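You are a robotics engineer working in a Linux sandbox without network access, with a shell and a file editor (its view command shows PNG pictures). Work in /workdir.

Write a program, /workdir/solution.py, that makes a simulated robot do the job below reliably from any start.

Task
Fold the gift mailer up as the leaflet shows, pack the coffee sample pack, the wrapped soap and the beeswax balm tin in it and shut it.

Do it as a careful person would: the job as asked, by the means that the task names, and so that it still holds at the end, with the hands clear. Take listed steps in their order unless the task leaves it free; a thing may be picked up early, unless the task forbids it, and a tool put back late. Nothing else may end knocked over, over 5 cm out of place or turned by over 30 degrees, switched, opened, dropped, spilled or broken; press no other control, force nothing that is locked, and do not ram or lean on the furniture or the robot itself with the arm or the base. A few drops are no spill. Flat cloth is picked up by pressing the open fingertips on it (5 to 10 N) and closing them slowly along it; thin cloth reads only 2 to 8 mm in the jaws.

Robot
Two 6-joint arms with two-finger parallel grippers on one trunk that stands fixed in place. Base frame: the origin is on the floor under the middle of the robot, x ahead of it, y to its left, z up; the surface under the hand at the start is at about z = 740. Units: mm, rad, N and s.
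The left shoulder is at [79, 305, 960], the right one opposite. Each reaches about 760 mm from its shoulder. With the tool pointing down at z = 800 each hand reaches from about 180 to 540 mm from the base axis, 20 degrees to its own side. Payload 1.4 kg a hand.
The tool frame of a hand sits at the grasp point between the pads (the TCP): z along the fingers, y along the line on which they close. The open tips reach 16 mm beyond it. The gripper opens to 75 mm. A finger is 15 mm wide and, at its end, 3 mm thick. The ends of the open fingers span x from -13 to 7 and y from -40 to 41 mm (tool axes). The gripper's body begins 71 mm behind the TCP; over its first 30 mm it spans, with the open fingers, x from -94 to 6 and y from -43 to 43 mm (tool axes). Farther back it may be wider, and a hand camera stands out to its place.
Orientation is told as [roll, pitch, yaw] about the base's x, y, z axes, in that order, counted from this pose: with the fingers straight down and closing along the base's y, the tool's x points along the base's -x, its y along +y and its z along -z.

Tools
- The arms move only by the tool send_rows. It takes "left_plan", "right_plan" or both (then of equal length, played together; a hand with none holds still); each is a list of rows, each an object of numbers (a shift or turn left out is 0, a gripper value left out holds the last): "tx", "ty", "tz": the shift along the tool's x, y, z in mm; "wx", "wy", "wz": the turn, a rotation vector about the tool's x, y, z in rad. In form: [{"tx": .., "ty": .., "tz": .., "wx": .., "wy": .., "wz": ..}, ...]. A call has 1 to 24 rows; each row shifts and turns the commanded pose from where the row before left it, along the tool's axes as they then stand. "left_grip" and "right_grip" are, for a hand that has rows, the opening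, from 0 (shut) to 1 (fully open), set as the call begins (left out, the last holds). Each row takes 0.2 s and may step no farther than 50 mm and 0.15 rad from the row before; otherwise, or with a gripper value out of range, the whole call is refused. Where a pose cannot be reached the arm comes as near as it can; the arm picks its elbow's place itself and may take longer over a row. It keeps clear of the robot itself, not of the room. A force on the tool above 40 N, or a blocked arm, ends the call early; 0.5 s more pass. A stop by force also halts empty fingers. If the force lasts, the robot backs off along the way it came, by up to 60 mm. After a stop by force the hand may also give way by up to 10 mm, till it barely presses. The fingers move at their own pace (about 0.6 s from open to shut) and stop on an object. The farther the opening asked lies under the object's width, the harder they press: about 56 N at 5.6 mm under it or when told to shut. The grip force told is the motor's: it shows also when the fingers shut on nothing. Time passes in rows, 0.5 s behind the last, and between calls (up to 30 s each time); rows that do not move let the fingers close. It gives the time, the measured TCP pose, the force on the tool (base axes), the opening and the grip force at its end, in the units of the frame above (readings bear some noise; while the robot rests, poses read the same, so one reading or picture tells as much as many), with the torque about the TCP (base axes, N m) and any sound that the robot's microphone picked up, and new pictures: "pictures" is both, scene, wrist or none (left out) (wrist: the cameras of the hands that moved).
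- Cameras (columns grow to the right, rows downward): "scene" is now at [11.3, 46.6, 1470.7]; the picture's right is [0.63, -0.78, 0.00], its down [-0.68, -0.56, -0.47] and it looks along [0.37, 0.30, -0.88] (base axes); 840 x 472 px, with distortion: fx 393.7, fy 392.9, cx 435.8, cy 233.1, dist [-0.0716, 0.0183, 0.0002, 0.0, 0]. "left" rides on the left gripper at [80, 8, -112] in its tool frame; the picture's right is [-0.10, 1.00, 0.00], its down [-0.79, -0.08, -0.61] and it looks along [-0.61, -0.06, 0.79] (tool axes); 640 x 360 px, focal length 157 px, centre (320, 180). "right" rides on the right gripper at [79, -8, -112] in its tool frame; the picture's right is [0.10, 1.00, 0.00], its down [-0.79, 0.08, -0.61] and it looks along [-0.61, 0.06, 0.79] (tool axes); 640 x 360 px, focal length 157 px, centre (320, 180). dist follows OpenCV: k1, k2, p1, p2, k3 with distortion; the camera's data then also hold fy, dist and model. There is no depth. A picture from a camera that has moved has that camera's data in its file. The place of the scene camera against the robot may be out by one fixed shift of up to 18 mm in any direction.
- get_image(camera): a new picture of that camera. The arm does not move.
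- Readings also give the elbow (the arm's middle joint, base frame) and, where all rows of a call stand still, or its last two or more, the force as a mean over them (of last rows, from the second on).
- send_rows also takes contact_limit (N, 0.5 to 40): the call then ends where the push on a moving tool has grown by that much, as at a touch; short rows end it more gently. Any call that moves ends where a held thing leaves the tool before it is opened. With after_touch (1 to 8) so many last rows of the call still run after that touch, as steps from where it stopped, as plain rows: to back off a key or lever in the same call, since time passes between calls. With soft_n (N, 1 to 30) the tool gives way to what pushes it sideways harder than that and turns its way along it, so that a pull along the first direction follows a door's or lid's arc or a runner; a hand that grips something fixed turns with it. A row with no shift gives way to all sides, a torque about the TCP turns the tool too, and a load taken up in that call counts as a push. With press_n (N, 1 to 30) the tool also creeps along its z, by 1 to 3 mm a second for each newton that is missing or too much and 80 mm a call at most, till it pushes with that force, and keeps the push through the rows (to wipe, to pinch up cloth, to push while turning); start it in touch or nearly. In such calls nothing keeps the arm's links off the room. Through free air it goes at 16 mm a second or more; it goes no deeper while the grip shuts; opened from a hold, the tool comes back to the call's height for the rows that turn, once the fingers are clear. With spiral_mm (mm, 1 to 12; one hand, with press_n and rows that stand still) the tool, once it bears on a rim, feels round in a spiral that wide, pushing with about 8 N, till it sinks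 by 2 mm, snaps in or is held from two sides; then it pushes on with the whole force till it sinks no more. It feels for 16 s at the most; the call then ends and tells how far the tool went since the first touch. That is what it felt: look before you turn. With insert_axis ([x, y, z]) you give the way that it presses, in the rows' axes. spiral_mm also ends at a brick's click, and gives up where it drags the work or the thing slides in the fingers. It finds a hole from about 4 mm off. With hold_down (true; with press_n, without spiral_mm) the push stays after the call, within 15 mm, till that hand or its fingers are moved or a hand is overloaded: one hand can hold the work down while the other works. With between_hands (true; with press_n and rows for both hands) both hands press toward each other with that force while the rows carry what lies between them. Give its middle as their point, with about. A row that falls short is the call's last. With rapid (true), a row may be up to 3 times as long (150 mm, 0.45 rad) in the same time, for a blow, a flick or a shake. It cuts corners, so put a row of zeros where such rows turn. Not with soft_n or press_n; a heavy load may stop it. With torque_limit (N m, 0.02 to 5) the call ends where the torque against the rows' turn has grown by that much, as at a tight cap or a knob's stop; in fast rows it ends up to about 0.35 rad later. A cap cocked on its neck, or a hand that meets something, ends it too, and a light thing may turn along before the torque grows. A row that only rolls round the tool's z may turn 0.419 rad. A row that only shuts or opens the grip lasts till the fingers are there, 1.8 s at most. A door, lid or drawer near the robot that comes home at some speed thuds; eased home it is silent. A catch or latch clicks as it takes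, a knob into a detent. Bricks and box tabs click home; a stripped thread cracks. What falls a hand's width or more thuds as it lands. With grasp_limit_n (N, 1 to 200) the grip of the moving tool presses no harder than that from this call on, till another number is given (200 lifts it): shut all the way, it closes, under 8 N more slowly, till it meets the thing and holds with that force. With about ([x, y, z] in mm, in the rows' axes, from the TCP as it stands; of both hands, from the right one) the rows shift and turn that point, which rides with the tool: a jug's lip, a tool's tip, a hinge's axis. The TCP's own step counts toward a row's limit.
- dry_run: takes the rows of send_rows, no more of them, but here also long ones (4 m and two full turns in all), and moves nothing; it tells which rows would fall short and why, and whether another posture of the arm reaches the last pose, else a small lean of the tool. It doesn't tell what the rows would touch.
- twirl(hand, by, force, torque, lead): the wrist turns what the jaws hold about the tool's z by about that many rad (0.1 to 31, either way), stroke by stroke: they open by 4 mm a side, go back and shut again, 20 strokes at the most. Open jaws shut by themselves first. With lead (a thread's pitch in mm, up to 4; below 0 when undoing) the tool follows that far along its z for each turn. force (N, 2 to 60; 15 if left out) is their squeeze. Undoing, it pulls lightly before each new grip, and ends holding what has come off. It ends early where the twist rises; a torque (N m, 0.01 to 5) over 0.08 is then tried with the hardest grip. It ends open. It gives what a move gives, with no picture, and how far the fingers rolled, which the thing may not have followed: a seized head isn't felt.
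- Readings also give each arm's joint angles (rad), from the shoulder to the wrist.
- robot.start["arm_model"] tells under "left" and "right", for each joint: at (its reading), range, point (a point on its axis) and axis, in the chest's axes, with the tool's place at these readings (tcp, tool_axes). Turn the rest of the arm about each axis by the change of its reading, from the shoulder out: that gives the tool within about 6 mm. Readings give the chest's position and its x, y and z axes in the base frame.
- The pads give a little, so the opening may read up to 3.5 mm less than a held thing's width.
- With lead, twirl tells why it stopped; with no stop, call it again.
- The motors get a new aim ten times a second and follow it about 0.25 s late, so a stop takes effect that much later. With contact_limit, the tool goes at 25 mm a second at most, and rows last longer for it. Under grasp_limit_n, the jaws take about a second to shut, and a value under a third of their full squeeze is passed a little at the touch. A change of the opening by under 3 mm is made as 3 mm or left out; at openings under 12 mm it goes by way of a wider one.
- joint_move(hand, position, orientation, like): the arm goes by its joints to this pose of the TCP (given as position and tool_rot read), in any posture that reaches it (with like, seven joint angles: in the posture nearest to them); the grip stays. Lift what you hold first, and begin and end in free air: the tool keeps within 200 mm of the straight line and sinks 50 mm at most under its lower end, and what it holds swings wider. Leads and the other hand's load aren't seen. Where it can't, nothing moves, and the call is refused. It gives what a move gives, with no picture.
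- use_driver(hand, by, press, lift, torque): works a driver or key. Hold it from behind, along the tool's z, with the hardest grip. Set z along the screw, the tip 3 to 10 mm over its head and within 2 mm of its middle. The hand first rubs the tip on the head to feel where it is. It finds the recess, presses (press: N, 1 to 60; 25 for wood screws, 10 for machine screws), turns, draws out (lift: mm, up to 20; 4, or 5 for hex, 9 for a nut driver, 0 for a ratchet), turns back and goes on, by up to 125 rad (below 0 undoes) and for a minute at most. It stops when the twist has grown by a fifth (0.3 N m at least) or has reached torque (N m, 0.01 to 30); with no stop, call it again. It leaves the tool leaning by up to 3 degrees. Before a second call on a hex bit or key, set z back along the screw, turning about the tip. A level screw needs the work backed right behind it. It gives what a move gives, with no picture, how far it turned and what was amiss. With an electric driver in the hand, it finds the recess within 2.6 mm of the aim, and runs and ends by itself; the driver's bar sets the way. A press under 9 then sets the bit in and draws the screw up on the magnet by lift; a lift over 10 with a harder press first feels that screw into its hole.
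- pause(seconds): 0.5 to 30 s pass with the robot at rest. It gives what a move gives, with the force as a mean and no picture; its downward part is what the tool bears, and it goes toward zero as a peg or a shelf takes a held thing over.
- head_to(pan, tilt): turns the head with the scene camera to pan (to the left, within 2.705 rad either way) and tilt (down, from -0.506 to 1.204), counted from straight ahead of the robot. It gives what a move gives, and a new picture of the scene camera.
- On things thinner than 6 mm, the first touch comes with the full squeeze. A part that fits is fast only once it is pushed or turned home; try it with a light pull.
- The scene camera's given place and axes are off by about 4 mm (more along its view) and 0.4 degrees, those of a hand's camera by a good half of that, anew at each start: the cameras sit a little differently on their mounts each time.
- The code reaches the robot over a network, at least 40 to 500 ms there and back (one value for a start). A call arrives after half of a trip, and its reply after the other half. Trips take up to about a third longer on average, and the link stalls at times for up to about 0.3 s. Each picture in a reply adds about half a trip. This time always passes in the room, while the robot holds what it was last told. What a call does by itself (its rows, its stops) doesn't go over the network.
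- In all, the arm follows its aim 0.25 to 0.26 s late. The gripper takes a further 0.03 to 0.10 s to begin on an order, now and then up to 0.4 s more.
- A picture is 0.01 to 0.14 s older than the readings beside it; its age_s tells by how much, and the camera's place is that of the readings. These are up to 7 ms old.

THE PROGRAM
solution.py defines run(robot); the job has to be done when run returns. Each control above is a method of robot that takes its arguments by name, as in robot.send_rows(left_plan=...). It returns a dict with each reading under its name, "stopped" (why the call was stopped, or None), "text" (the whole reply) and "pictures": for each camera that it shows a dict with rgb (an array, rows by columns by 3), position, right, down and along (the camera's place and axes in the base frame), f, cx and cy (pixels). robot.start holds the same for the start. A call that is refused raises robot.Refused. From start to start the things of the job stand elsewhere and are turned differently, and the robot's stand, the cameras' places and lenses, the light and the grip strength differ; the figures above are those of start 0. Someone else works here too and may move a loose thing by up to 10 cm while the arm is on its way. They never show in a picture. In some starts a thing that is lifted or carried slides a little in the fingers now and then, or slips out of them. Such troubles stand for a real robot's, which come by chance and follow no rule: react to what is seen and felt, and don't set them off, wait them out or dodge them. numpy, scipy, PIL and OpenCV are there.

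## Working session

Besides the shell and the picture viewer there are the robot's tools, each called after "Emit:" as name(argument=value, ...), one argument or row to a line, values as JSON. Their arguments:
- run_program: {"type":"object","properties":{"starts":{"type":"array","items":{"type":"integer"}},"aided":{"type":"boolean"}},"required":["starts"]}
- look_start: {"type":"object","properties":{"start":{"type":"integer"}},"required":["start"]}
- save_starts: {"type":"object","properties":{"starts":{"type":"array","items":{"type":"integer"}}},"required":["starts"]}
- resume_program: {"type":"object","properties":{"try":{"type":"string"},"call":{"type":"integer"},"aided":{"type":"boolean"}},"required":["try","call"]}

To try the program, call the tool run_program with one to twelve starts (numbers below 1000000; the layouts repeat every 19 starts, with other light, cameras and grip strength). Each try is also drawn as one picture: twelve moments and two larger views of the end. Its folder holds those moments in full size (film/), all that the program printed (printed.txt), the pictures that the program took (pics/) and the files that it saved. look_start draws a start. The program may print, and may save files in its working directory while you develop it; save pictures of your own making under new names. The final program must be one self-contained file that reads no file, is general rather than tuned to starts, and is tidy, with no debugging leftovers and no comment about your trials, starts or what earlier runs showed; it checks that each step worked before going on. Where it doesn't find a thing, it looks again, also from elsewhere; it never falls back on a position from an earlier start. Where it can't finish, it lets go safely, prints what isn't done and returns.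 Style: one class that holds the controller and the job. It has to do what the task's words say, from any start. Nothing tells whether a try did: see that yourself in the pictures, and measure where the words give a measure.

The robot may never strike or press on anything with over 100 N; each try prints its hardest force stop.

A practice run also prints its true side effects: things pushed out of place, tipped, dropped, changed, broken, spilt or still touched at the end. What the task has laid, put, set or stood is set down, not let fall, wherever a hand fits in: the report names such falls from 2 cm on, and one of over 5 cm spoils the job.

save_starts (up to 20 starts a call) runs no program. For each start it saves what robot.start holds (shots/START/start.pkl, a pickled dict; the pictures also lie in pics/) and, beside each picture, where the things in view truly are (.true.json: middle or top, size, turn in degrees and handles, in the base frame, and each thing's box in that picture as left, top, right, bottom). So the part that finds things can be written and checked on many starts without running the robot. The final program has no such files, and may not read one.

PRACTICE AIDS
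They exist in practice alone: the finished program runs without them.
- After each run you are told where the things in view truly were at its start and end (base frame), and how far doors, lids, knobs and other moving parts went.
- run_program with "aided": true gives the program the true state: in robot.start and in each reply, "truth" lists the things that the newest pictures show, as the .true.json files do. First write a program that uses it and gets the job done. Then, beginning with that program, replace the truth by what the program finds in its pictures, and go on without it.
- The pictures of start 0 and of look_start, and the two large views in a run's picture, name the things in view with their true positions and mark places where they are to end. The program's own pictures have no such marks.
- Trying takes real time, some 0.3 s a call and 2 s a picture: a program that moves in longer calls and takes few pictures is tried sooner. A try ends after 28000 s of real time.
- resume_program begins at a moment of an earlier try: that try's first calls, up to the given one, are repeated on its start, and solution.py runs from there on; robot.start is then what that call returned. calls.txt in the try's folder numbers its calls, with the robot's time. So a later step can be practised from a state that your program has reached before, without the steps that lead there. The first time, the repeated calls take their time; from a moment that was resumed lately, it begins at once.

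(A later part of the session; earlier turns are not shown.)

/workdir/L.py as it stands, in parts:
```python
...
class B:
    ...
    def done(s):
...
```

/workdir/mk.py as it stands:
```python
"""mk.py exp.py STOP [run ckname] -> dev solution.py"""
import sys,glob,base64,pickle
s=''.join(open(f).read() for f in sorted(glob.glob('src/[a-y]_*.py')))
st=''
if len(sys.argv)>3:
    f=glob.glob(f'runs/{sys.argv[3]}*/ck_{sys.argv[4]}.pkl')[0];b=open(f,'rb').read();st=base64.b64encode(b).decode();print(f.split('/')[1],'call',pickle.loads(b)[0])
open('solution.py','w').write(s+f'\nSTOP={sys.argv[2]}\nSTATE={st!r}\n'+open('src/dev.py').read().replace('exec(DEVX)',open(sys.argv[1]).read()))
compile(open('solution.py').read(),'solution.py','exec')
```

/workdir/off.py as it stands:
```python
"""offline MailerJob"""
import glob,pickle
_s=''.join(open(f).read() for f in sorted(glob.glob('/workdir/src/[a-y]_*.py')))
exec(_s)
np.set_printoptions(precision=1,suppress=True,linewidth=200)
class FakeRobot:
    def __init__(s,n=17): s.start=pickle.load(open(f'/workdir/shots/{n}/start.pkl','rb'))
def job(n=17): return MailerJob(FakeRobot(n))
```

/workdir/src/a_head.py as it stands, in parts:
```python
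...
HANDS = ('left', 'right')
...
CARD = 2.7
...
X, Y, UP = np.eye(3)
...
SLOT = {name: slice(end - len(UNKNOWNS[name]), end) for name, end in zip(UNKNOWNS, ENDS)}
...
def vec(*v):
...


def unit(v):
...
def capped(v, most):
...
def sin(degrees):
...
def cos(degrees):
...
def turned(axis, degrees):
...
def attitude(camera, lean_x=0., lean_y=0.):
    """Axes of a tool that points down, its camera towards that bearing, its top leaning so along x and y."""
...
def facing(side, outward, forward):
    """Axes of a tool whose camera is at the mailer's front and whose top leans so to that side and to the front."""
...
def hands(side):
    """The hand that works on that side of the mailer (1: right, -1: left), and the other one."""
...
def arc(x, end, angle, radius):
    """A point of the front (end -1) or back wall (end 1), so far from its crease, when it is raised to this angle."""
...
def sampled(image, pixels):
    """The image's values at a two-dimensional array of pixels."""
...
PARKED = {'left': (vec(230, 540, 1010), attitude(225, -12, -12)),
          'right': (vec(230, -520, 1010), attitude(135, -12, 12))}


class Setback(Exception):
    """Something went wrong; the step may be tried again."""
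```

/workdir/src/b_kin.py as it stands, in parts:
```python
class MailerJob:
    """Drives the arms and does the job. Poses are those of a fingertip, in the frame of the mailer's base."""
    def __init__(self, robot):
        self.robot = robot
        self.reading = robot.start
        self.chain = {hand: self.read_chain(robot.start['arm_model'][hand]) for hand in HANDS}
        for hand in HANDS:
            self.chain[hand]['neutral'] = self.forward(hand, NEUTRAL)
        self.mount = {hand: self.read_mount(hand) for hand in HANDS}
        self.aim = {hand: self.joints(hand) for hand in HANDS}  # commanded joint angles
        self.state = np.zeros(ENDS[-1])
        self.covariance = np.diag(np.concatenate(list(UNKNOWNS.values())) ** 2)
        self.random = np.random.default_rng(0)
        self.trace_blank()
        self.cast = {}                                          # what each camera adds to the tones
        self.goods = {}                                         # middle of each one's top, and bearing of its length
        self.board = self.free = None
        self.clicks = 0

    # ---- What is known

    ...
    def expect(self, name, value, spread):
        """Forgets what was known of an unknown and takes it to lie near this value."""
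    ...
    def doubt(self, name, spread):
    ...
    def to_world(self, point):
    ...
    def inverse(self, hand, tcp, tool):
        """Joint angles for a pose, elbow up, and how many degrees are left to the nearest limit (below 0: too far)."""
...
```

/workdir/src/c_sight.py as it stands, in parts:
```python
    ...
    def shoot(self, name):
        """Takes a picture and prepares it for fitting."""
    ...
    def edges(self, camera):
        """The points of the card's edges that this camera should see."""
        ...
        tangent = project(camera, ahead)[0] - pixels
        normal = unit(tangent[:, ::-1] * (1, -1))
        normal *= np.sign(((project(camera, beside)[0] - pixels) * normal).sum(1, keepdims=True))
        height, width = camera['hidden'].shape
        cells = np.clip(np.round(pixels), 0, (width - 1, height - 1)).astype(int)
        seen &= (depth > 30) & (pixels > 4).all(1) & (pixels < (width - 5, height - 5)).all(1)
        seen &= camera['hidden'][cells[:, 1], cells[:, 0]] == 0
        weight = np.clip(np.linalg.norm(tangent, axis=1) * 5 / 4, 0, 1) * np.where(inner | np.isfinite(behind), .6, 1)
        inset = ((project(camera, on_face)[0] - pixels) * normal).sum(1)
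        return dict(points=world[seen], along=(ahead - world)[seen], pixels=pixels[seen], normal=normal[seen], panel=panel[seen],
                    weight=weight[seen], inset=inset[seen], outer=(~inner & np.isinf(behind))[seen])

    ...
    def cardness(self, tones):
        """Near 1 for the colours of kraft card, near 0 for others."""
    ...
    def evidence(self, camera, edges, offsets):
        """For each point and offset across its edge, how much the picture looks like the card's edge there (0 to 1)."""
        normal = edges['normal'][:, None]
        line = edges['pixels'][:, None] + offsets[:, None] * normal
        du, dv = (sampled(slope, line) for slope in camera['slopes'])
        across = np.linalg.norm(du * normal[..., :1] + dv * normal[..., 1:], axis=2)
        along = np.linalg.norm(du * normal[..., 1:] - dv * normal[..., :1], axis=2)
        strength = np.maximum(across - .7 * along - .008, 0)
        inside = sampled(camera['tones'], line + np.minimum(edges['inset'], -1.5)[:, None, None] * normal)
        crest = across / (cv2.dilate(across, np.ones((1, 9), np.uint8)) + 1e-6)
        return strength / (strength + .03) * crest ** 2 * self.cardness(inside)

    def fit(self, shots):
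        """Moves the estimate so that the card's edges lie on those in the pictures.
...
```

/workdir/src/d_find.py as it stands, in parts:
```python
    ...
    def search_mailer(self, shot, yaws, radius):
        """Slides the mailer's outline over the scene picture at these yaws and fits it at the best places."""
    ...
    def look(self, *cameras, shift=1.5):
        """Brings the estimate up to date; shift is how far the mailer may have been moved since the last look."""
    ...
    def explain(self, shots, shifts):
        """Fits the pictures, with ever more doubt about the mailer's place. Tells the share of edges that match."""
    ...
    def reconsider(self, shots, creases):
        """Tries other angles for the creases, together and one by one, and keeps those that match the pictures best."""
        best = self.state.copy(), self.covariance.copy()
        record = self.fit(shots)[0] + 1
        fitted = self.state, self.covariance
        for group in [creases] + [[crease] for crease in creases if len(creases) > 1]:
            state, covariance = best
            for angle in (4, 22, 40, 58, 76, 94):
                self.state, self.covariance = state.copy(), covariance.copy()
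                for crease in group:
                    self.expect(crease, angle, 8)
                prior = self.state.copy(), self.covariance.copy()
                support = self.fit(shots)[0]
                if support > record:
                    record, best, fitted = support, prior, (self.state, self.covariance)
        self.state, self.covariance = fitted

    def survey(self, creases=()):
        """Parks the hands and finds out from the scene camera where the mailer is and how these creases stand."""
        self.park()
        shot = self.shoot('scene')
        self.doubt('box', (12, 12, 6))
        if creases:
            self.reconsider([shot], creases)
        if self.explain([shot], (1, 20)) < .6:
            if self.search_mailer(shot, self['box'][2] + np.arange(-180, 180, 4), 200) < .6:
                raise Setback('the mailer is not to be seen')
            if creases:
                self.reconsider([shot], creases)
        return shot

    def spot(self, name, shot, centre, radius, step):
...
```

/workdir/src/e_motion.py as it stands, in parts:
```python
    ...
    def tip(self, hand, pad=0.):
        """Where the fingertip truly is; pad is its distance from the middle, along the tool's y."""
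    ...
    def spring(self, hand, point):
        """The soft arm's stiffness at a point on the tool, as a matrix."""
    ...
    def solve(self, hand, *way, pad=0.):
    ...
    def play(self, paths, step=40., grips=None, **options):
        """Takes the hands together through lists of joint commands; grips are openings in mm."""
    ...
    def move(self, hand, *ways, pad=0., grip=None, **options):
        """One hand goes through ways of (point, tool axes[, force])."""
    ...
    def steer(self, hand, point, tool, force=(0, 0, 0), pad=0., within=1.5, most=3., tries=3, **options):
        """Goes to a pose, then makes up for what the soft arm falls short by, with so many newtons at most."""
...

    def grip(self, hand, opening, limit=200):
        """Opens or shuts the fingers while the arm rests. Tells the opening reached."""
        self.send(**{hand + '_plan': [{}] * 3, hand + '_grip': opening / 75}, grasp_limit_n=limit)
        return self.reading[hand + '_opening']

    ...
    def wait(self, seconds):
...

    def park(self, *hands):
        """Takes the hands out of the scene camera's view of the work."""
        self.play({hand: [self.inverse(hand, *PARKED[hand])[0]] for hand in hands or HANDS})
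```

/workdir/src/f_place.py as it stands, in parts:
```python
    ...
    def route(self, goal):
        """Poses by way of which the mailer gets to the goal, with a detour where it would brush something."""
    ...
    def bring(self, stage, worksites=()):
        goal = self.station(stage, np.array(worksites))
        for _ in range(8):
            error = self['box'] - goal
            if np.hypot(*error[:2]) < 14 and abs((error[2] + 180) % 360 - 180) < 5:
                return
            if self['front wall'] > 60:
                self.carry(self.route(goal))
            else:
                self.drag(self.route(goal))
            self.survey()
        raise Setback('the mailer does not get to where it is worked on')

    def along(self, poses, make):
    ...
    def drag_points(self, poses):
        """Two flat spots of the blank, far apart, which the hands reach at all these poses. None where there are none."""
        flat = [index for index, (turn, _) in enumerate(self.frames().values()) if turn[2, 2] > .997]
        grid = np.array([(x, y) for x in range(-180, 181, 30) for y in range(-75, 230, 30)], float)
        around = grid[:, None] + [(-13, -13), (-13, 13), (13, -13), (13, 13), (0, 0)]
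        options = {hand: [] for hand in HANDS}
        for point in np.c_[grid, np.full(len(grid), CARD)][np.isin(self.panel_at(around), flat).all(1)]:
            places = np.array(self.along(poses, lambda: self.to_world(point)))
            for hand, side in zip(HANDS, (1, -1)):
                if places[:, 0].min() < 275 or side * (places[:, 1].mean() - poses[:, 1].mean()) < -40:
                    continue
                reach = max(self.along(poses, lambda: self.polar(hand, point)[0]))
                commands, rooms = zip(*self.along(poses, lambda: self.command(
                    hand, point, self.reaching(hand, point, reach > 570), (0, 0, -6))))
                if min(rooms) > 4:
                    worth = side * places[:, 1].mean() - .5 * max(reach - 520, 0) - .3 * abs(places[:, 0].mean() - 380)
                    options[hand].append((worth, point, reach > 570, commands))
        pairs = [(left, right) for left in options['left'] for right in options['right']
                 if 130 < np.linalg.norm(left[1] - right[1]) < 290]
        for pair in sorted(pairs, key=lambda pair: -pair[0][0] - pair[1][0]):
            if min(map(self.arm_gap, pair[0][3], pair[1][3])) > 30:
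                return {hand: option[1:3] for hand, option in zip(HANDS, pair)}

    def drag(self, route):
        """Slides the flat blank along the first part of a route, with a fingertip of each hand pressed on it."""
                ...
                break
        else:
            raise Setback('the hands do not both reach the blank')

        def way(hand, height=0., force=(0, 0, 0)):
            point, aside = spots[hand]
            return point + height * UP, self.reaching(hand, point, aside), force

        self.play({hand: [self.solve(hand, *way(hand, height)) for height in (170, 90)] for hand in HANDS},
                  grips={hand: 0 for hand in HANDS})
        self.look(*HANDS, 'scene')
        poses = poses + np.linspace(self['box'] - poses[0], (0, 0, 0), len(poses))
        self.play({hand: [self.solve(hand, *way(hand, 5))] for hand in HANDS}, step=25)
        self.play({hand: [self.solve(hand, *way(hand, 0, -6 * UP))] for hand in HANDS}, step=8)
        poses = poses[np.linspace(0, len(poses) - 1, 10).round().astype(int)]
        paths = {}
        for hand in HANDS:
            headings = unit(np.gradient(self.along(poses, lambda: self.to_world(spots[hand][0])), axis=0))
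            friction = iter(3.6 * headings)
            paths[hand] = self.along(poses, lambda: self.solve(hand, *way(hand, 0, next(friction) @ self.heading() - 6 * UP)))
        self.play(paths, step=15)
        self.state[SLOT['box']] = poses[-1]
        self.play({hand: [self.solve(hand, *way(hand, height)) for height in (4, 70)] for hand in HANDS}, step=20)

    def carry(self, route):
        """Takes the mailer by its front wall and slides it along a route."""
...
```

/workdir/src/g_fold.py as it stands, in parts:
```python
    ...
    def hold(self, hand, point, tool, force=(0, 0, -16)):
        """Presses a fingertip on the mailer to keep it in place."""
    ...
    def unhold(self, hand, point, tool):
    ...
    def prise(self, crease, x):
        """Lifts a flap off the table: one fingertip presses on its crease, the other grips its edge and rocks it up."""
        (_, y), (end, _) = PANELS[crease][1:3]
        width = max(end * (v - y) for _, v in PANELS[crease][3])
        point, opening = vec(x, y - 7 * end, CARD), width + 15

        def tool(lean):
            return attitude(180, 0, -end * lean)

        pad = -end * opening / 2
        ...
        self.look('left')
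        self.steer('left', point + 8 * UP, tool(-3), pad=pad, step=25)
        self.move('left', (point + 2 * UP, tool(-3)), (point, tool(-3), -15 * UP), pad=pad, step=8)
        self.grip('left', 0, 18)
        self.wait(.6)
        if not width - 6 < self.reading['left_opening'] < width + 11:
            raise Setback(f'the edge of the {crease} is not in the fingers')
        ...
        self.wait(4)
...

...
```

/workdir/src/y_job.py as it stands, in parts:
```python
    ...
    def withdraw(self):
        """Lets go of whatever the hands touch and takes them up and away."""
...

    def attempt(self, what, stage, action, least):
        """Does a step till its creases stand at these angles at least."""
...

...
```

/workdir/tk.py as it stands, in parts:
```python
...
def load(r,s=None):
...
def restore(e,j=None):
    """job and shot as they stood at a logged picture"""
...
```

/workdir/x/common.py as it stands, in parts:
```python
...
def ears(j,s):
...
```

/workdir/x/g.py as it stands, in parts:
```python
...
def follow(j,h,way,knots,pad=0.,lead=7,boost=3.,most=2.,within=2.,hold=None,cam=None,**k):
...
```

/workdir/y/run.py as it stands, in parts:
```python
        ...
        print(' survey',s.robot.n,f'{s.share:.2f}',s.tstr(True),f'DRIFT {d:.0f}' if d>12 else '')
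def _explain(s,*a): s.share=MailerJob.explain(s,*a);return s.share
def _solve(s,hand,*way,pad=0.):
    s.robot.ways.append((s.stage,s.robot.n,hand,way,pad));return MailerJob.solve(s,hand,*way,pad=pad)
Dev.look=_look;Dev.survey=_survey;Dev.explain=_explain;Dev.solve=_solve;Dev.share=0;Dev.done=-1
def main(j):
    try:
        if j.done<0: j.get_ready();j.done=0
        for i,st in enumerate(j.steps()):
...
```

View /workdir/v/a.png

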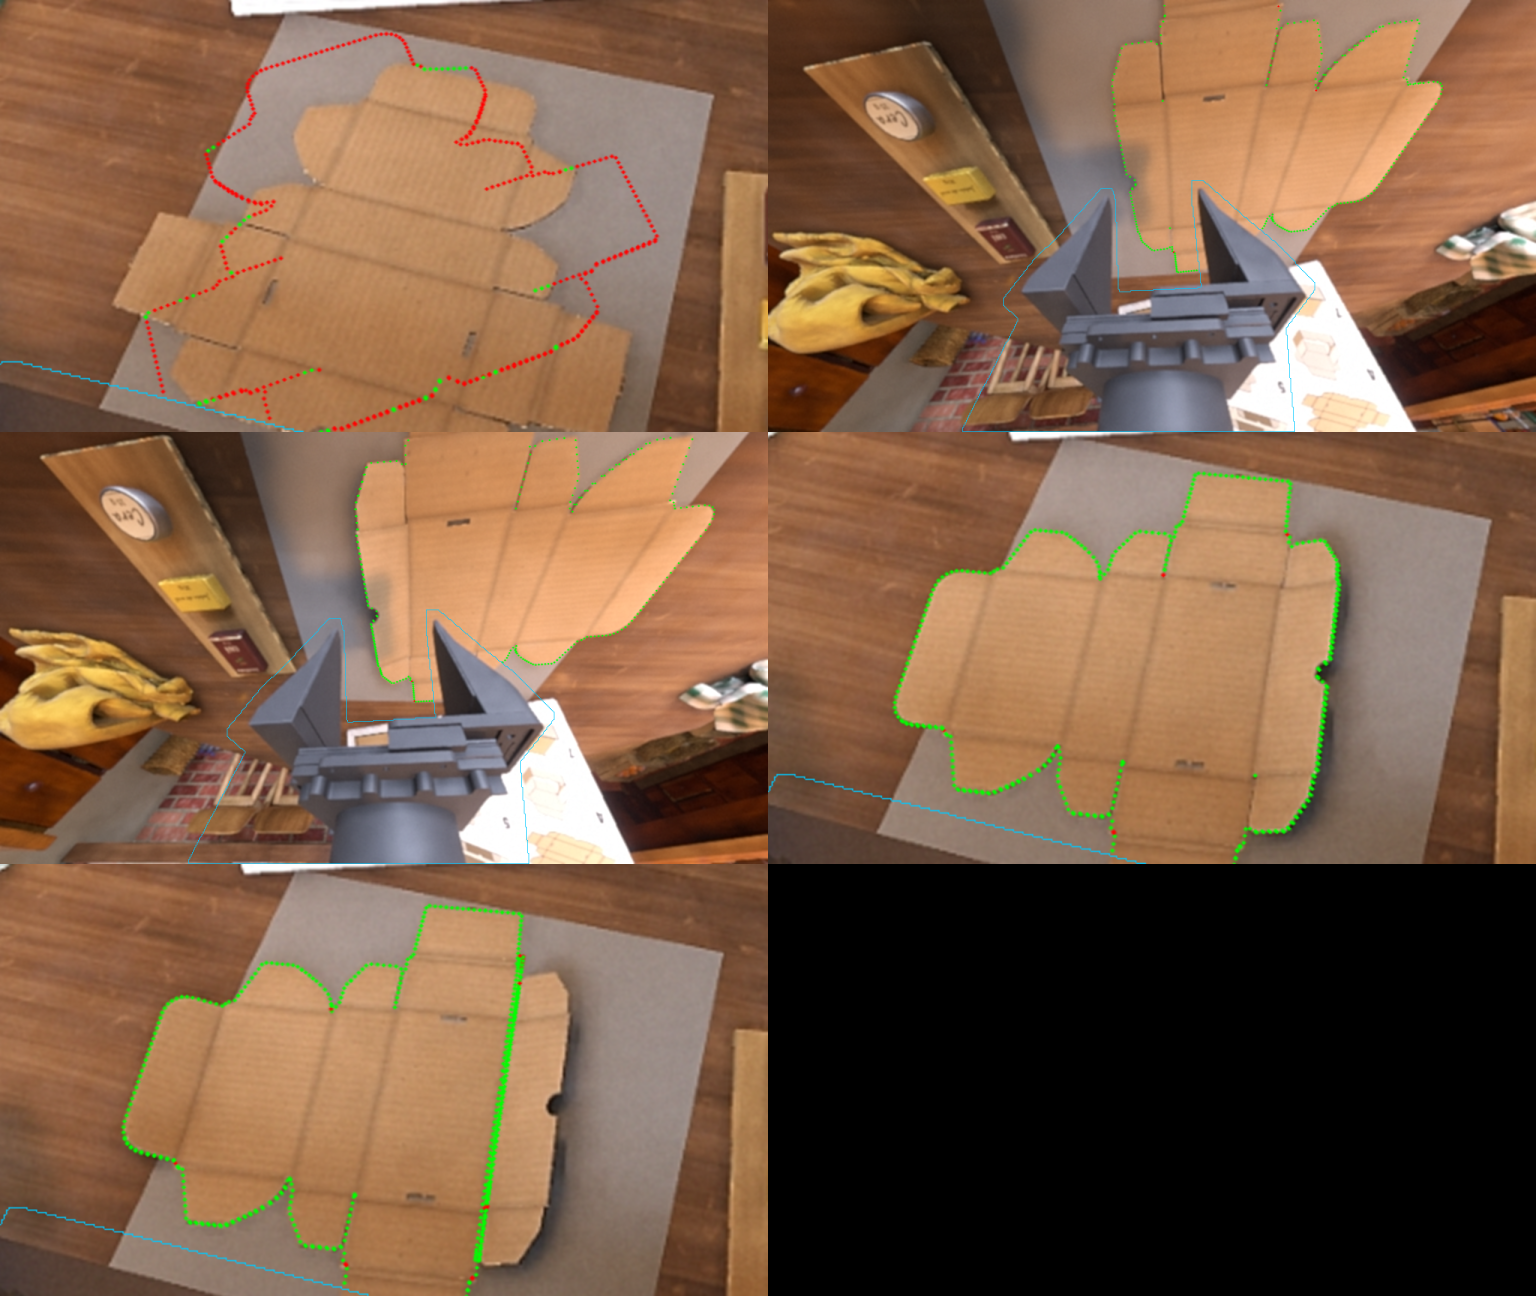

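```bash
cd /workdir && cat runs/081_start1/printed.txt | cut -c1-200; echo; cat runs/081_start5/printed.txt | cut -c1-200; cat mont.py
```

```text
 look 8 l r s 0.99 box [ 327.  201. -147.] err [1.1 8.5 0.4] 
 survey 15 0.99 box [ 350.  217. -116.] err [ 1.3  9.1 -0. ]  
 look 19 l r s 0.99 box [ 349.  217. -116.] err [-2.2  7.9  0.6] 
 survey 25 0.42 box [308. 206. -92.] err [-1.2  7.6  0.6]  
 look 29 l r s 0.99 box [308. 206. -92.] err [-1.8  7.6  0.3] 
 survey 35 0.99 box [307. 189. -61.] err [-1.4  7.5  0.5]  
 look 40 l r s 1.00 box [307. 189. -61.] err [-2.9  7.1  0.2] 
 survey 46 1.00 box [331. 174. -34.] err [-2.6  7.4  0.6]  
 look 51 l r s 0.99 box [331. 174. -34.] err [-3.5  7.   0.2] 
 survey 58 0.99 box [350. 174. -13.] err [-2.4  6.8  0.4]  
 look 63 l r s 0.99 box [350. 174. -13.] err [-3.2  6.2  0.3] 
 survey 70 0.99 box [348. 173.  -3.] err [-2.6  6.8  0.5]  
 look 75 l r s 0.99 box [348. 173.  -3.] err [-3.2  6.4 -0. ] 
 survey 82 0.99 box [364. 176.   3.] err [-2.9  6.9  0.9]  
 look 87 l r s 0.99 box [364. 176.   4.] err [-3.6  6.6  0.2] 
 survey 94 0.98 box [377. 177.   5.] err [-3.9  6.9  0.1]  
Trying again to prise up the front wall: the mailer does not get to where it is worked on.
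 survey 98 0.98 box [377. 177.   5.] err [-4.1  6.7  0. ]  
 look 100 l 0.99 box [377. 177.   5.] err [-5.7  4.6  0.5] fw=-0(4)
Trying again to prise up the front wall: the edge of the front wall is not in the fingers.
 survey 111 0.99 box [376. 187.   5.] err [-5.7  6.2  0.1]  
 look 113 l 0.99 box [376. 187.   5.] err [-5.8  5.7  0.8] 
Trying again to prise up the front wall: the edge of the front wall is not in the fingers.
 survey 123 0.99 box [375. 200.   4.] err [-5.8  6.1  0.7]  
 look 128 l r s 0.99 box [375. 200.   4.] err [-6.4  5.9  0.6] 
 survey 134 0.98 box [380. 180.   7.] err [-5.9  6.   0.9]  
 look 136 l 0.99 box [380. 180.   7.] err [-6.2  5.2  0.8] 
 look 147 l 1.00 box [380. 178.   8.] err [-7.8  6.1  0.7] 
 survey 149 0.98 box [380. 178.   8.] err [-6.1  5.6  0.2]  
== checkpoint 1 149 box [380. 178.   8.] err [-6.1  5.6  0.2] 
 look 151 l 0.93 box [380. 178.   7.] err [-5.2  5.4  1.1] 
 look 161 l 0.93 box [380. 179.   7.] err [-5.1  4.9  1. ] tf=25(19)
 survey 163 0.98 box [380. 179.   8.] err [-6.1  5.9  0.3] tf=25(36) 
== checkpoint 2 163 box [380. 179.   8.] err [-6.1  5.9  0.3] tf=25(36)
 look 165 l 0.71 box [380. 179.   8.] err [-6.3  6.7  0.9] fw=24(85)
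 look 169 r 0.83 box [380. 179.   8.] err [-6.2  7.2  0.8] fw=24(85)
 look 176 l 0.96 box [380. 180.   8.] err [-4.4  7.4  1. ] tf=25(29) lfe=-10(-7)
 survey 188 0.95 box [375. 194.  14.] err [-5.3  5.9  0.6] bw=76 l=4 tf=24(29) 
== checkpoint 3 188 box [375. 194.  14.] err [-5.3  5.9  0.6] bw=76 l=4 tf=24(29)

 look 7 l r s 0.98 box [506. 123. -73.] err [  7.5 -10.9   0.2] 
Trying again to prise up the front wall: the left hand cannot reach [286. 234. 743.].
 survey 15 0.97 box [506. 123. -73.] err [  7.2 -11.   -0.2]  
 look 19 l r s 0.98 box [506. 123. -73.] err [  8.1 -10.7   0.1] 
 survey 25 0.99 box [421. 139. -44.] err [  7.7 -10.7   0.4]  
 look 30 l r s 0.99 box [421. 139. -44.] err [ 8.3 -6.8 -0.2] 
 survey 38 0.98 box [385. 184. -11.] err [ 7.9 -7.  -0.1]  
 look 43 l r s 0.99 box [385. 184. -11.] err [ 7.5 -4.  -0.1] 
 survey 50 0.98 box [364. 187.   0.] err [ 7.7 -3.8 -0.3]  
 look 55 l r s 0.99 box [364. 187.   0.] err [ 7.8 -3.  -0.4] 
 survey 62 0.98 box [368. 186.   6.] err [ 8.  -3.2 -0.3]  
 look 64 l 1.00 box [368. 186.   6.] err [ 5.9 -2.6 -0. ] 
 look 75 l 1.00 box [369. 184.   6.] err [ 5.3 -2.7 -0.4] 
 survey 77 0.95 box [369. 184.   6.] err [ 7.2 -2.2 -0.3]  
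== checkpoint 1 77 box [369. 184.   6.] err [ 7.2 -2.2 -0.3] 
 look 79 l 0.93 box [369. 184.   6.] err [ 7.8 -1.6 -0.4] 
 look 89 l 0.92 box [368. 186.   6.] err [ 8.7 -1.2 -0.1] 
 survey 91 0.96 box [368. 186.   6.] err [ 7.1 -2.5 -0.2] tf=26(33) 
== checkpoint 2 91 box [368. 186.   6.] err [ 7.1 -2.5 -0.2] tf=26(33)
 look 93 l 0.68 box [368. 186.   6.] err [ 7.1 -2.5 -0.2] fw=24(86)
 look 97 r 0.90 box [368. 186.   6.] err [ 6.9 -1.6 -0.3] fw=24(86)
 look 104 l 0.97 box [368. 186.   6.] err [ 8.2 -1.4 -0.5] lfe=-10(-13)
 survey 116 0.97 box [365. 198.   7.] err [ 6.5 -2.1  0. ] bw=78 tf=25(28) 
== checkpoint 3 116 box [365. 198.   7.] err [ 6.5 -2.1  0. ] bw=78 tf=25(28)
import sys,cv2,numpy as np
def mont(files,out,cols,scale=1.0,labels=None):
    ims=[cv2.imread(f) if isinstance(f,str) else f for f in files]
    ims=[cv2.resize(i,None,fx=scale,fy=scale,interpolation=cv2.INTER_AREA if scale<1 else cv2.INTER_CUBIC) for i in ims]
    h=max(i.shape[0] for i in ims);w=max(i.shape[1] for i in ims)
    rows=(len(ims)+cols-1)//cols
    M=np.zeros((rows*h,cols*w,3),np.uint8)
    for k,i in enumerate(ims):
        r,c=divmod(k,cols);M[r*h:r*h+i.shape[0],c*w:c*w+i.shape[1]]=i
        if labels: cv2.putText(M,str(labels[k]),(c*w+5,r*h+20),0,0.6,(0,255,255),2)
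    cv2.imwrite(out,M)
```

```bash
cd /workdir && python - <<'E'
import re
def sub(f,a,b):
    s=open(f).read();assert s.count(a)==1,(f,a,s.count(a));open(f,'w').write(s.replace(a,b))
sub('src/c_sight.py',"""        inset = ((project""","""        crowd = np.exp(-((pixels[:, None] - pixels[seen]) ** 2).sum(2) / 8) @ weight[seen]
        weight /= np.maximum(crowd / 1.4, 1)                    # edges that fall together count once
        inset = ((project""")
sub('src/c_sight.py',"""        return strength / (strength + .03) * crest ** 2 * self.cardness(inside)""",
"""        contrast = np.linalg.norm(inside - sampled(camera['tones'], line + 2.5 * normal), axis=2)
        apart = np.where(edges['outer'][:, None], np.clip(contrast / .2, .2, 1), 1)     # a crease is no outline
        return strength / (strength + .03) * crest ** 2 * self.cardness(inside) * apart""")
E
cat > t19.py <<'E'
from tk import *
for s in (1,5):
    L=load('081',s)
    for e in L:
        if e['name']=='scene' and e['n'] in (149,163,188,77,91,116) or e['n'] in (147,161,75,89,8,7):
            out=[]
            T=e['truth'];cr='tuck flap' if e['n'] in(163,91,161,89) else 'front wall'
            for a in (4,22,40,58,76,94):
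                j,sh=restore(e);j.doubt('box',(3,3,2))
                if cr!='front wall': j.expect('front wall',24,2)
                j.expect(cr,a,8);r=j.fit([sh]);out.append(f'{j[cr]:.0f}:{r[0]:.1f}/{r[1]:.2f}')
            print(s,e['n'],e['name'],cr,round(T[cr]['now']) if cr in T else None,*out)
E
python t19.py
```

```text
1 7 right front wall None 3:65.9/0.99 7:64.8/0.99 39:53.2/0.89 58:53.9/0.90 91:63.3/0.97 94:65.0/0.98
1 8 scene front wall None 3:18.3/0.97 15:18.7/0.95 23:18.7/0.98 33:17.0/0.90 88:9.3/0.69 93:9.5/0.69
1 75 scene front wall 0 1:32.8/0.99 7:32.3/0.99 17:31.6/0.99 72:23.8/0.84 75:24.1/0.86 84:24.9/0.86
1 147 left front wall 24 16:55.5/0.99 21:56.7/1.00 24:55.8/1.00 26:54.4/1.00 84:50.7/0.98 84:50.2/0.98
1 149 scene front wall None 21:49.0/0.99 23:49.6/0.99 25:49.1/0.99 27:47.5/0.99 83:45.0/0.97 85:44.9/0.97
1 161 left tuck flap 25 10:55.1/0.98 17:55.2/0.98 21:54.4/0.98 28:54.2/0.99 81:45.8/0.93 83:46.5/0.93
1 163 scene tuck flap 25 15:49.2/0.98 22:49.4/0.98 33:51.8/0.98 42:51.8/0.98 58:48.7/0.96 111:42.2/0.93
1 188 scene front wall None 4:16.8/0.69 22:16.4/0.69 41:21.2/0.71 57:20.9/0.71 85:39.9/0.94 88:39.3/0.94
5 7 scene front wall 0 1:24.7/0.98 6:23.9/0.98 10:22.8/0.98 61:13.7/0.76 64:14.4/0.77 93:5.4/0.53
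5 75 left front wall 24 15:55.2/0.99 22:58.2/1.00 25:57.7/0.99 27:56.4/0.99 84:51.2/0.97 85:50.1/0.97
5 77 scene front wall None 18:37.2/0.97 22:37.8/0.98 26:37.8/0.98 29:36.5/0.98 82:31.8/0.94 85:31.1/0.94
5 89 left tuck flap 26 9:57.1/0.99 19:57.8/0.99 24:57.2/1.00 28:55.9/1.00 81:47.9/0.92 84:48.2/0.93
5 91 scene tuck flap 26 11:38.2/0.98 22:38.5/0.98 36:40.8/0.98 47:40.6/0.98 71:34.1/0.90 93:29.4/0.85
5 116 scene front wall None 5:17.1/0.74 23:17.5/0.73 44:21.9/0.76 83:31.5/0.96 85:32.4/0.96 87:33.1/0.96
```

```bash
cd /workdir && python - <<'E'
def sub(f,a,b):
    s=open(f).read();assert s.count(a)==1,(f,a,s.count(a));open(f,'w').write(s.replace(a,b))
sub('src/a_head.py',"""          'right': (vec(230, -520, 1010), attitude(135, -12, 12))}
""","""          'right': (vec(230, -520, 1010), attitude(135, -12, 12))}
WATCHING = {'left': (vec(370, 440, 995), attitude(180, -8)), 'right': (vec(370, -70, 995), attitude(180, -8))}
""")
sub('src/e_motion.py','''    def park(self, *hands):
        """Takes the hands out of the scene camera's view of the work."""
        self.play({hand: [self.inverse(hand, *PARKED[hand])[0]] for hand in hands or HANDS})
''','''    def park(self, poses):
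        """Takes the hands out of the scene camera's view of the work."""
        self.play({hand: [self.inverse(hand, *pose)[0]] for hand, pose in poses.items()})
''')
sub('src/e_motion.py','''    def grip(self, hand''','''    def follow(self, hand, way, knots, holder, share=1., pad=0., boost=3.):
        """Pushes a fingertip through way(*knot) for these knots, never far ahead of where it has got to, while the
        other hand, at the holder's point, takes up that share of the push. Tells whether it got to the end."""
        other, (spot, grasp, load) = HANDS[hand == 'left'], holder
        knots = np.concatenate([np.linspace(a, b, 30) for a, b in zip(knots, knots[1:])])
        points = np.array([way(*knot)[0] for knot in knots])
        run = np.r_[0, np.cumsum(np.linalg.norm(np.diff(points, axis=0), axis=1))]

        def at(distance):
            return way(*(np.interp(distance, run, column) for column in knots.T))

        reached, push, sideways, stalls = 0, 0, np.zeros(3), 0
        for _ in range(int(run[-1] / 2.3) + 6):
            goal = min(reached + 7, run[-1])
            point, tool, force = at(goal)
            heading = unit(point - at(goal - 3)[0])
            force = force + push * heading + sideways
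            self.play({hand: [self.solve(hand, point, tool, force, pad=pad)],
                       other: [self.solve(other, spot, grasp, load - share * force * (1, 1, 0))]}, step=12)
            error = point - self.tip(hand, pad)
            short = error @ heading
            if goal - short > run[-1] - 2:
                return True
            stalls = stalls + 1 if push >= boost and goal - short < reached + 1 else 0
            if stalls > 1:
                break
            push = np.clip(push + .15 * short, -1, boost)
            sideways = capped(sideways + .5 * self.spring(hand, point) @ (error - short * heading), 2)
            reached = max(goal - short, 0)
        return False

    def grip(self, hand''')
sub('src/y_job.py','self.park()','self.park(PARKED)')
sub('src/d_find.py','''        """Parks the hands and finds out from the scene camera where the mailer is and how these creases stand."""
        self.park()
        shot = self.shoot('scene')
        self.doubt('box', (12, 12, 6))
        if creases:
            self.reconsider([shot], creases)
        if self.explain([shot], (1, 20)) < .6:
            if self.search_mailer(shot, self['box'][2] + np.arange(-180, 180, 4), 200) < .6:
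                raise Setback('the mailer is not to be seen')
            if creases:
                self.reconsider([shot], creases)
        return shot
''','''        """Takes the hands aside and finds out where the mailer is and how these creases stand."""
        self.park(WATCHING)
        shots = [self.shoot(name) for name in ('scene',) + HANDS * bool(creases)]
        for hand in HANDS:
            self.doubt(hand, .15)
        state, covariance = self.state.copy(), self.covariance.copy()
        self.doubt('box', (12, 12, 6))
        if self.reconsider(shots, creases) < .7:
            self.state, self.covariance = state, covariance
            self.search_mailer(shots[0], self['box'][2] + np.arange(-180, 180, 4), 200)
            if self.reconsider(shots, creases) < .6:
                raise Setback('the mailer is not to be seen')
''')
sub('src/d_find.py','''        best = self.state.copy(), self.covariance.copy()
        record = self.fit(shots)[0] + 1
        fitted = self.state, self.covariance
        for group in [creases] + [[crease] for crease in creases if len(creases) > 1]:
''','''        best = self.state.copy(), self.covariance.copy()
        record, share = np.add(self.fit(shots), (1, 0))
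        fitted = self.state, self.covariance
        for group in [creases] * (len(creases) > 1) + [[crease] for crease in creases]:
''')
sub('src/d_find.py','''                support = self.fit(shots)[0]
                if support > record:
                    record, best, fitted = support, prior, (self.state, self.covariance)
        self.state, self.covariance = fitted
''','''                result = self.fit(shots)
                if result[0] > record:
                    (record, share), best, fitted = result, prior, (self.state, self.covariance)
        self.state, self.covariance = fitted
        return share
''')
# placing
sub('src/f_place.py','''        for _ in range(8):
            error = self['box'] - goal
            if np.hypot(*error[:2]) < 14 and abs((error[2] + 180) % 360 - 180) < 5:
                return
            if self['front wall'] > 60:
                self.carry(self.route(goal))
            else:
                self.drag(self.route(goal))
            self.survey()
        raise Setback('the mailer does not get to where it is worked on')
''','''        for strokes in range(10):
            error = self['box'] - goal
            if np.hypot(*error[:2]) < 14 + strokes and abs((error[2] + 180) % 360 - 180) < 5 + strokes / 3:
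                return
            (self.carry if self['front wall'] > 60 else self.drag)(self.route(goal))
            self.survey()
        raise Setback('the mailer does not get to where it is worked on')
''')
sub('src/f_place.py','if min(rooms) > 4:','if min(rooms) > 7:')
sub('src/f_place.py','''        paths = {}
        for hand in HANDS:
            headings = unit(np.gradient(self.along(poses, lambda: self.to_world(spots[hand][0])), axis=0))
            friction = iter(3.6 * headings)
            paths[hand] = self.along(poses, lambda: self.solve(hand, *way(hand, 0, next(friction) @ self.heading() - 6 * UP)))
        self.play(paths, step=15)
        self.state[SLOT['box']] = poses[-1]
''','''        headings = {hand: unit(np.gradient(self.along(poses, lambda: self.to_world(spots[hand][0])), axis=0))
                    for hand in HANDS}
        paths, forces = {hand: [] for hand in HANDS}, {}
        for index, pose in enumerate(poses):
            self.state[SLOT['box']] = pose
            for hand in HANDS:
                forces[hand] = 3.6 * headings[hand][index] @ self.heading() - 6 * UP
                paths[hand].append(self.reach(hand, *way(hand, 0, forces[hand])))
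        self.play(paths, step=15)
        for _ in range(3):
            errors = {hand: (spots[hand][0] - self.tip(hand)) * (1, 1, 0) for hand in HANDS}
            print('drag', errors, forces)
            if max(map(np.linalg.norm, errors.values())) < 7:
                break
            for hand in HANDS:
                forces[hand] += capped(self.spring(hand, spots[hand][0]) @ errors[hand] * (1, 1, 0), 1.5)
            self.play({hand: [self.reach(hand, *way(hand, 0, forces[hand]))] for hand in HANDS}, step=15)
        tips = np.array([self.to_world(self.tip(hand)) for hand in HANDS]) @ (1, 1j, 0)
        points = np.array([spots[hand][0] for hand in HANDS]) @ (1, 1j, 0)
        turn = np.angle((tips[0] - tips[1]) / (points[0] - points[1]))
        place = tips.mean() - points.mean() * np.exp(1j * turn)
        self.state[SLOT['box']] = place.real, place.imag, np.degrees(turn)
        print('drag to', poses[-1], 'got', self['box'])
''')
sub('src/f_place.py',"self.reach(hand, *way(hand, 0, forces[hand])))\n        self.play(paths","self.solve(hand, *way(hand, 0, forces[hand])))\n        self.play(paths")
sub('src/f_place.py',"self.reach(","self.solve(")
sub('src/g_fold.py','''        self.move('left', (point + 2 * UP, tool(-3)), (point, tool(-3), -15 * UP), pad=pad, step=8)
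        self.grip('left', 0, 18)
        self.wait(.6)
''','''        middle = point - pad * tool(-3)[:, 1]
        self.move('left', (middle + 2 * UP, tool(-3)), (middle, tool(-3), -15 * UP), step=8)
        print('tips', self.tip('left', pad), self.tip('left', -pad))
        self.grip('left', 0, 18)
        self.wait(.6)
        print('edge', width, self.reading['left_opening'], self.reading['left_grip_force'])
''')
open('src/g_fold.py','a').write('''
    def fold_ears(self, side):
        """Sweeps the two ears of a side inwards, low down, so that their walls keep their set."""
        hand, other = hands(side)
        holder = vec(-30 * side, -3, CARD), facing(-side, 12, 27)

        def way(angle, gap, outward, forward, push=0., radius=34., height=0.):
            along, across = vec(side * cos(angle), -end * sin(angle), 0), vec(side * sin(angle), end * cos(angle), 0)
            return (vec(side * 85, end * 50.5, 11 + height) + radius * along + gap * across,
                    facing(side, outward, forward), -push * across)

        self.hold(other, *holder)
        end, ear = -1, f'{hand} front ear'
        if self[ear] < 70:
            self.move(hand, way(0, 60, 30, 7, height=170), way(0, 30, 48, 7, height=80), grip=0)
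            self.look(hand)
            self.steer(hand, *way(0, 30, 48, 7), step=30, within=3)
            self.expect(ear, 82, 8)
            self.move(hand, way(0, 19, 48, 9), way(30, 9, 48, 12, .7), way(60, 5, 45, 15, 1), way(90, 4, 42, 15, 1.1),
                      way(115, 6, 42, 15, 1.2), way(139, 8, 42, 15, 1.3), step=12)
            self.wait(5)
            self.move(hand, way(115, 6, 42, 15, 1), way(85, 6, 42, 15), way(60, 12, 45, 15), way(40, 12, 45, 15, 0, 60),
                      step=25)
        else:
            self.move(hand, way(0, 0, 30, 7, 0, 90, 170), way(0, 0, 48, 7, 0, 85, 60), grip=0)
        end, ear = 1, f'{hand} back ear'
        if self[ear] < 70:
            self.move(hand, way(0, -10, 48, 8, 0, 75, 5), way(0, 26, 48, 5, 0, 70), step=30)
            self.look(hand)
            self.steer(hand, *way(0, 26, 48, 5), step=30, within=3)
            self.expect(ear, 82, 8)
            self.move(hand, way(0, 13, 48, 5), way(30, 8, 48, 12, .7), way(60, 7, 45, 22, 1), way(90, 4, 42, 30, 1.1, 33),
                      way(115, 4, 40, 34, 1.3, 32), way(140, 5, 40, 36, 1.5, 32), step=12)
            self.wait(5)
            self.move(hand, way(115, 4, 40, 32, 1, 32), way(85, 6, 42, 30, 0, 32), way(60, 14, 45, 25), step=25)
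        self.move(hand, way(40, 14, 45, 20, 0, 60), way(40, 14, 45, 20, 0, 80, 80), way(40, 14, 30, 20, 0, 130, 170), step=25)
        self.unhold(other, *holder)

    def lid_grip(self, side, angle, tilt=None, back=0.):
        """Where the hand that is free pinches the lid, standing at that angle, while this side is worked on."""
        height, lean = (110, 55) if side > 0 else (92, 64)
        tool = turned(X, (tilt or angle) - 90) @ attitude(0, -side * lean)
        return arc(-60 * side, 1, angle, height) - back * tool[:, 2], tool

    def take_lid(self, side):
        """Pinches the lid, stands it upright and presses the mailer down by it. Tells the pose that holds it so."""
        hand = hands(side)[1]
        self.move(hand, self.lid_grip(side, 80, 97, 110), grip=60, grasp_limit_n=200)
        self.look(hand)
        angle = self['back wall'] + self['lid'] / 2
        self.move(hand, self.lid_grip(side, angle, 97, 100), self.lid_grip(side, angle + 3, 92, 50), step=30)
        self.steer(hand, *self.lid_grip(side, angle + 5, 90), step=20)
        self.move(hand, self.lid_grip(side, 90), grip=0, step=8)
        self.wait(.5)
        if not 1 < self.reading[hand + '_opening'] < 6:
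            raise Setback('the lid is not in the fingers')
        self.expect('back wall', 89, 3)
        self.expect('lid', 3, 3)
        holder = *self.lid_grip(side, 92), -6 * UP
        self.steer(hand, *holder, step=8, within=3)
        return holder

    def drop_lid(self, side):
        hand = hands(side)[1]
        self.move(hand, self.lid_grip(side, 92))
        self.grip(hand, 60)
        self.move(hand, self.lid_grip(side, 90, 96, 100))
        self.expect('back wall', 85, 6)
        self.doubt('lid', 4)

    def roll_side(self, side):
        """Gets a finger under a side flap while the mailer is lifted by its lid, and rolls the flap over the ears."""
        hand, other = hands(side)

        def flat(x, z, outward):
            return vec(side * x, 0, z), facing(side, outward, 15)

        def way(wall, curl, radius, outward, forward, push, pull=0.):
            outer, top, inner, normal = (vec(side * cos(a), 0, sin(a))
                                         for a in (wall, wall + .7 * curl, wall + curl, wall + curl + 90))
            return (vec(side * 88.2, -16, CARD / 2) + 53.2 * outer + 6.7 * top + radius * inner - 2 * normal,
                    facing(side, outward, forward), push * normal + pull * inner)

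        spot, grasp, load = self.take_lid(side)
        self.move(hand, flat(235, 170, 30), flat(232, 70, 40), pad=3 * side, grip=0, grasp_limit_n=200)
        self.look(hand, shift=5)
        self.steer(hand, *flat(222, 8, 50), pad=3 * side, step=25)
        self.steer(other, spot + 32 * UP, grasp, step=10, within=3)
        self.move(hand, flat(186, 8, 50), flat(186, 25, 48), pad=3 * side, step=15)
        self.move(other, (spot, grasp), (spot, grasp, load / 2), (spot, grasp, load), step=10)
        self.expect(f'{hand} outer wall', 14, 6)
        self.look(hand, shift=4)
        self.move(hand, way(20, 10, 36, 45, 15, .7), way(50, 16, 38, 42, 18, 1), way(75, 20, 38, 35, 28, 1.2),
                  way(90, 30, 36, 32, 34, 1.8), pad=3 * side, step=15)
        self.move(hand, way(90, 55, 35, 28, 38, 2.5), pad=28 * side, grip=50, step=10)
        self.move(hand, way(90, 75, 35, 26, 40, 2.8), way(90, 92, 35, 22, 40, 2.8, .5), pad=28 * side, step=10)
        for opening, x, y, z, outward, push in ((46, 94, -4, 38, 10, 2.5), (39, 92, 2, 28, 3, 2), (28, 91, 6, 22, 0, 1.2)):
            self.steer(hand, vec(side * x, y, z), facing(side, outward, 38), vec(-side, 0, -push), pad=-side * opening / 2,
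                       grip=opening, step=8, within=4, most=2, tries=2)
        for crease, angle in (('outer wall', 90), ('wall top', 83), ('inner wall', 97), ('front ear', 90), ('back ear', 90)):
            self.expect(f'{hand} {crease}', angle, 3)
        self.lock(side)
        self.drop_lid(side)

    def lock(self, side):
        """Forks the double wall lightly and strokes it down till its tab clicks home."""
        hand, clicks = hands(side)[0], self.clicks
        point, tool = vec(side * 85.5, 8, 24), facing(side, 0, 38)
        for opening in (9.2, 8.9, 8.6, 9.):
            self.steer(hand, point, tool, -.7 * UP, step=8, within=3)
            self.grip(hand, opening)
            self.move(hand, (point - 10 * UP, tool, (0, 3, -14)), step=8)
            self.wait(1.5)
            print('lock', self.tip(hand), self.reading[hand + '_opening'], self.reading[hand + '_grip_force'])
            self.move(hand, (self.tip(hand), tool), step=12)
            if self.clicks > clicks:
                self.locked.add(hand)
                break
            self.grip(hand, 14)
        self.grip(hand, 24)
        self.move(hand, (self.tip(hand) - 110 * tool[:, 2], tool), (vec(side * 150, -60, 200), facing(side, 10, 30)), step=25)
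        self.expect('front wall', 88, 3)
''')
sub('src/b_kin.py',"        self.clicks = 0\n","        self.clicks = 0\n        self.locked, self.packed = set(), set()                 # side walls that have clicked; goods in the mailer\n")
s=open('src/y_job.py').read();s=s[:s.index('    def attempt')]+'''    def attempt(self, what, stage, action, creases, done):
        """Does a step till it is done; the creases are those that it may change."""
        for _ in range(4):
            try:
                self.bring(stage)
                action()
            except Setback as setback:
                print(f'Trying again to {what}: {setback}.')
                self.withdraw()
            self.survey(creases)
            if done():
                return
        raise Setback(f'could not {what}')

    def steps(self):
        def folding(what, stage, action, creases, least):
            return what, stage, action, creases, lambda: min(self[crease] for crease in creases) > least

        yield folding('prise up the front wall', 'walls', lambda: self.prise('front wall', -30), ['front wall'], 11)
        yield folding('prise up the tuck flap', 'walls', lambda: self.prise('tuck flap', -20), ['tuck flap'], 15)
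        yield folding('raise the walls', 'walls', self.raise_walls, ['front wall', 'back wall'], 70)
        for side, name in (1, 'right'), (-1, 'left'):
            yield folding(f'fold in the {name} ears', 'sides', lambda: self.fold_ears(side),
                          [f'{name} front ear', f'{name} back ear'], 70)
        for side, name in (-1, 'left'), (1, 'right'):
            yield (f'roll the {name} side wall', 'sides', lambda: self.roll_side(side), [f'{name} outer wall'],
                   lambda: name in self.locked)
''';open('src/y_job.py','w').write(s)
sub('y/run.py',"def main(j):\n","def main(j):\n    for k in('locked','packed'): j.__dict__.setdefault(k,set())\n")
sub('y/run.py',"def _explain(s,*a): s.share=MailerJob.explain(s,*a);return s.share","def _explain(s,*a): s.share=MailerJob.explain(s,*a);return s.share\ndef _recon(s,*a): s.share=MailerJob.reconsider(s,*a);return s.share\nDev.reconsider=_recon")
E
python mk.py y/run.py 7 081_start5 3
```

```text
081_start5 call 116
```

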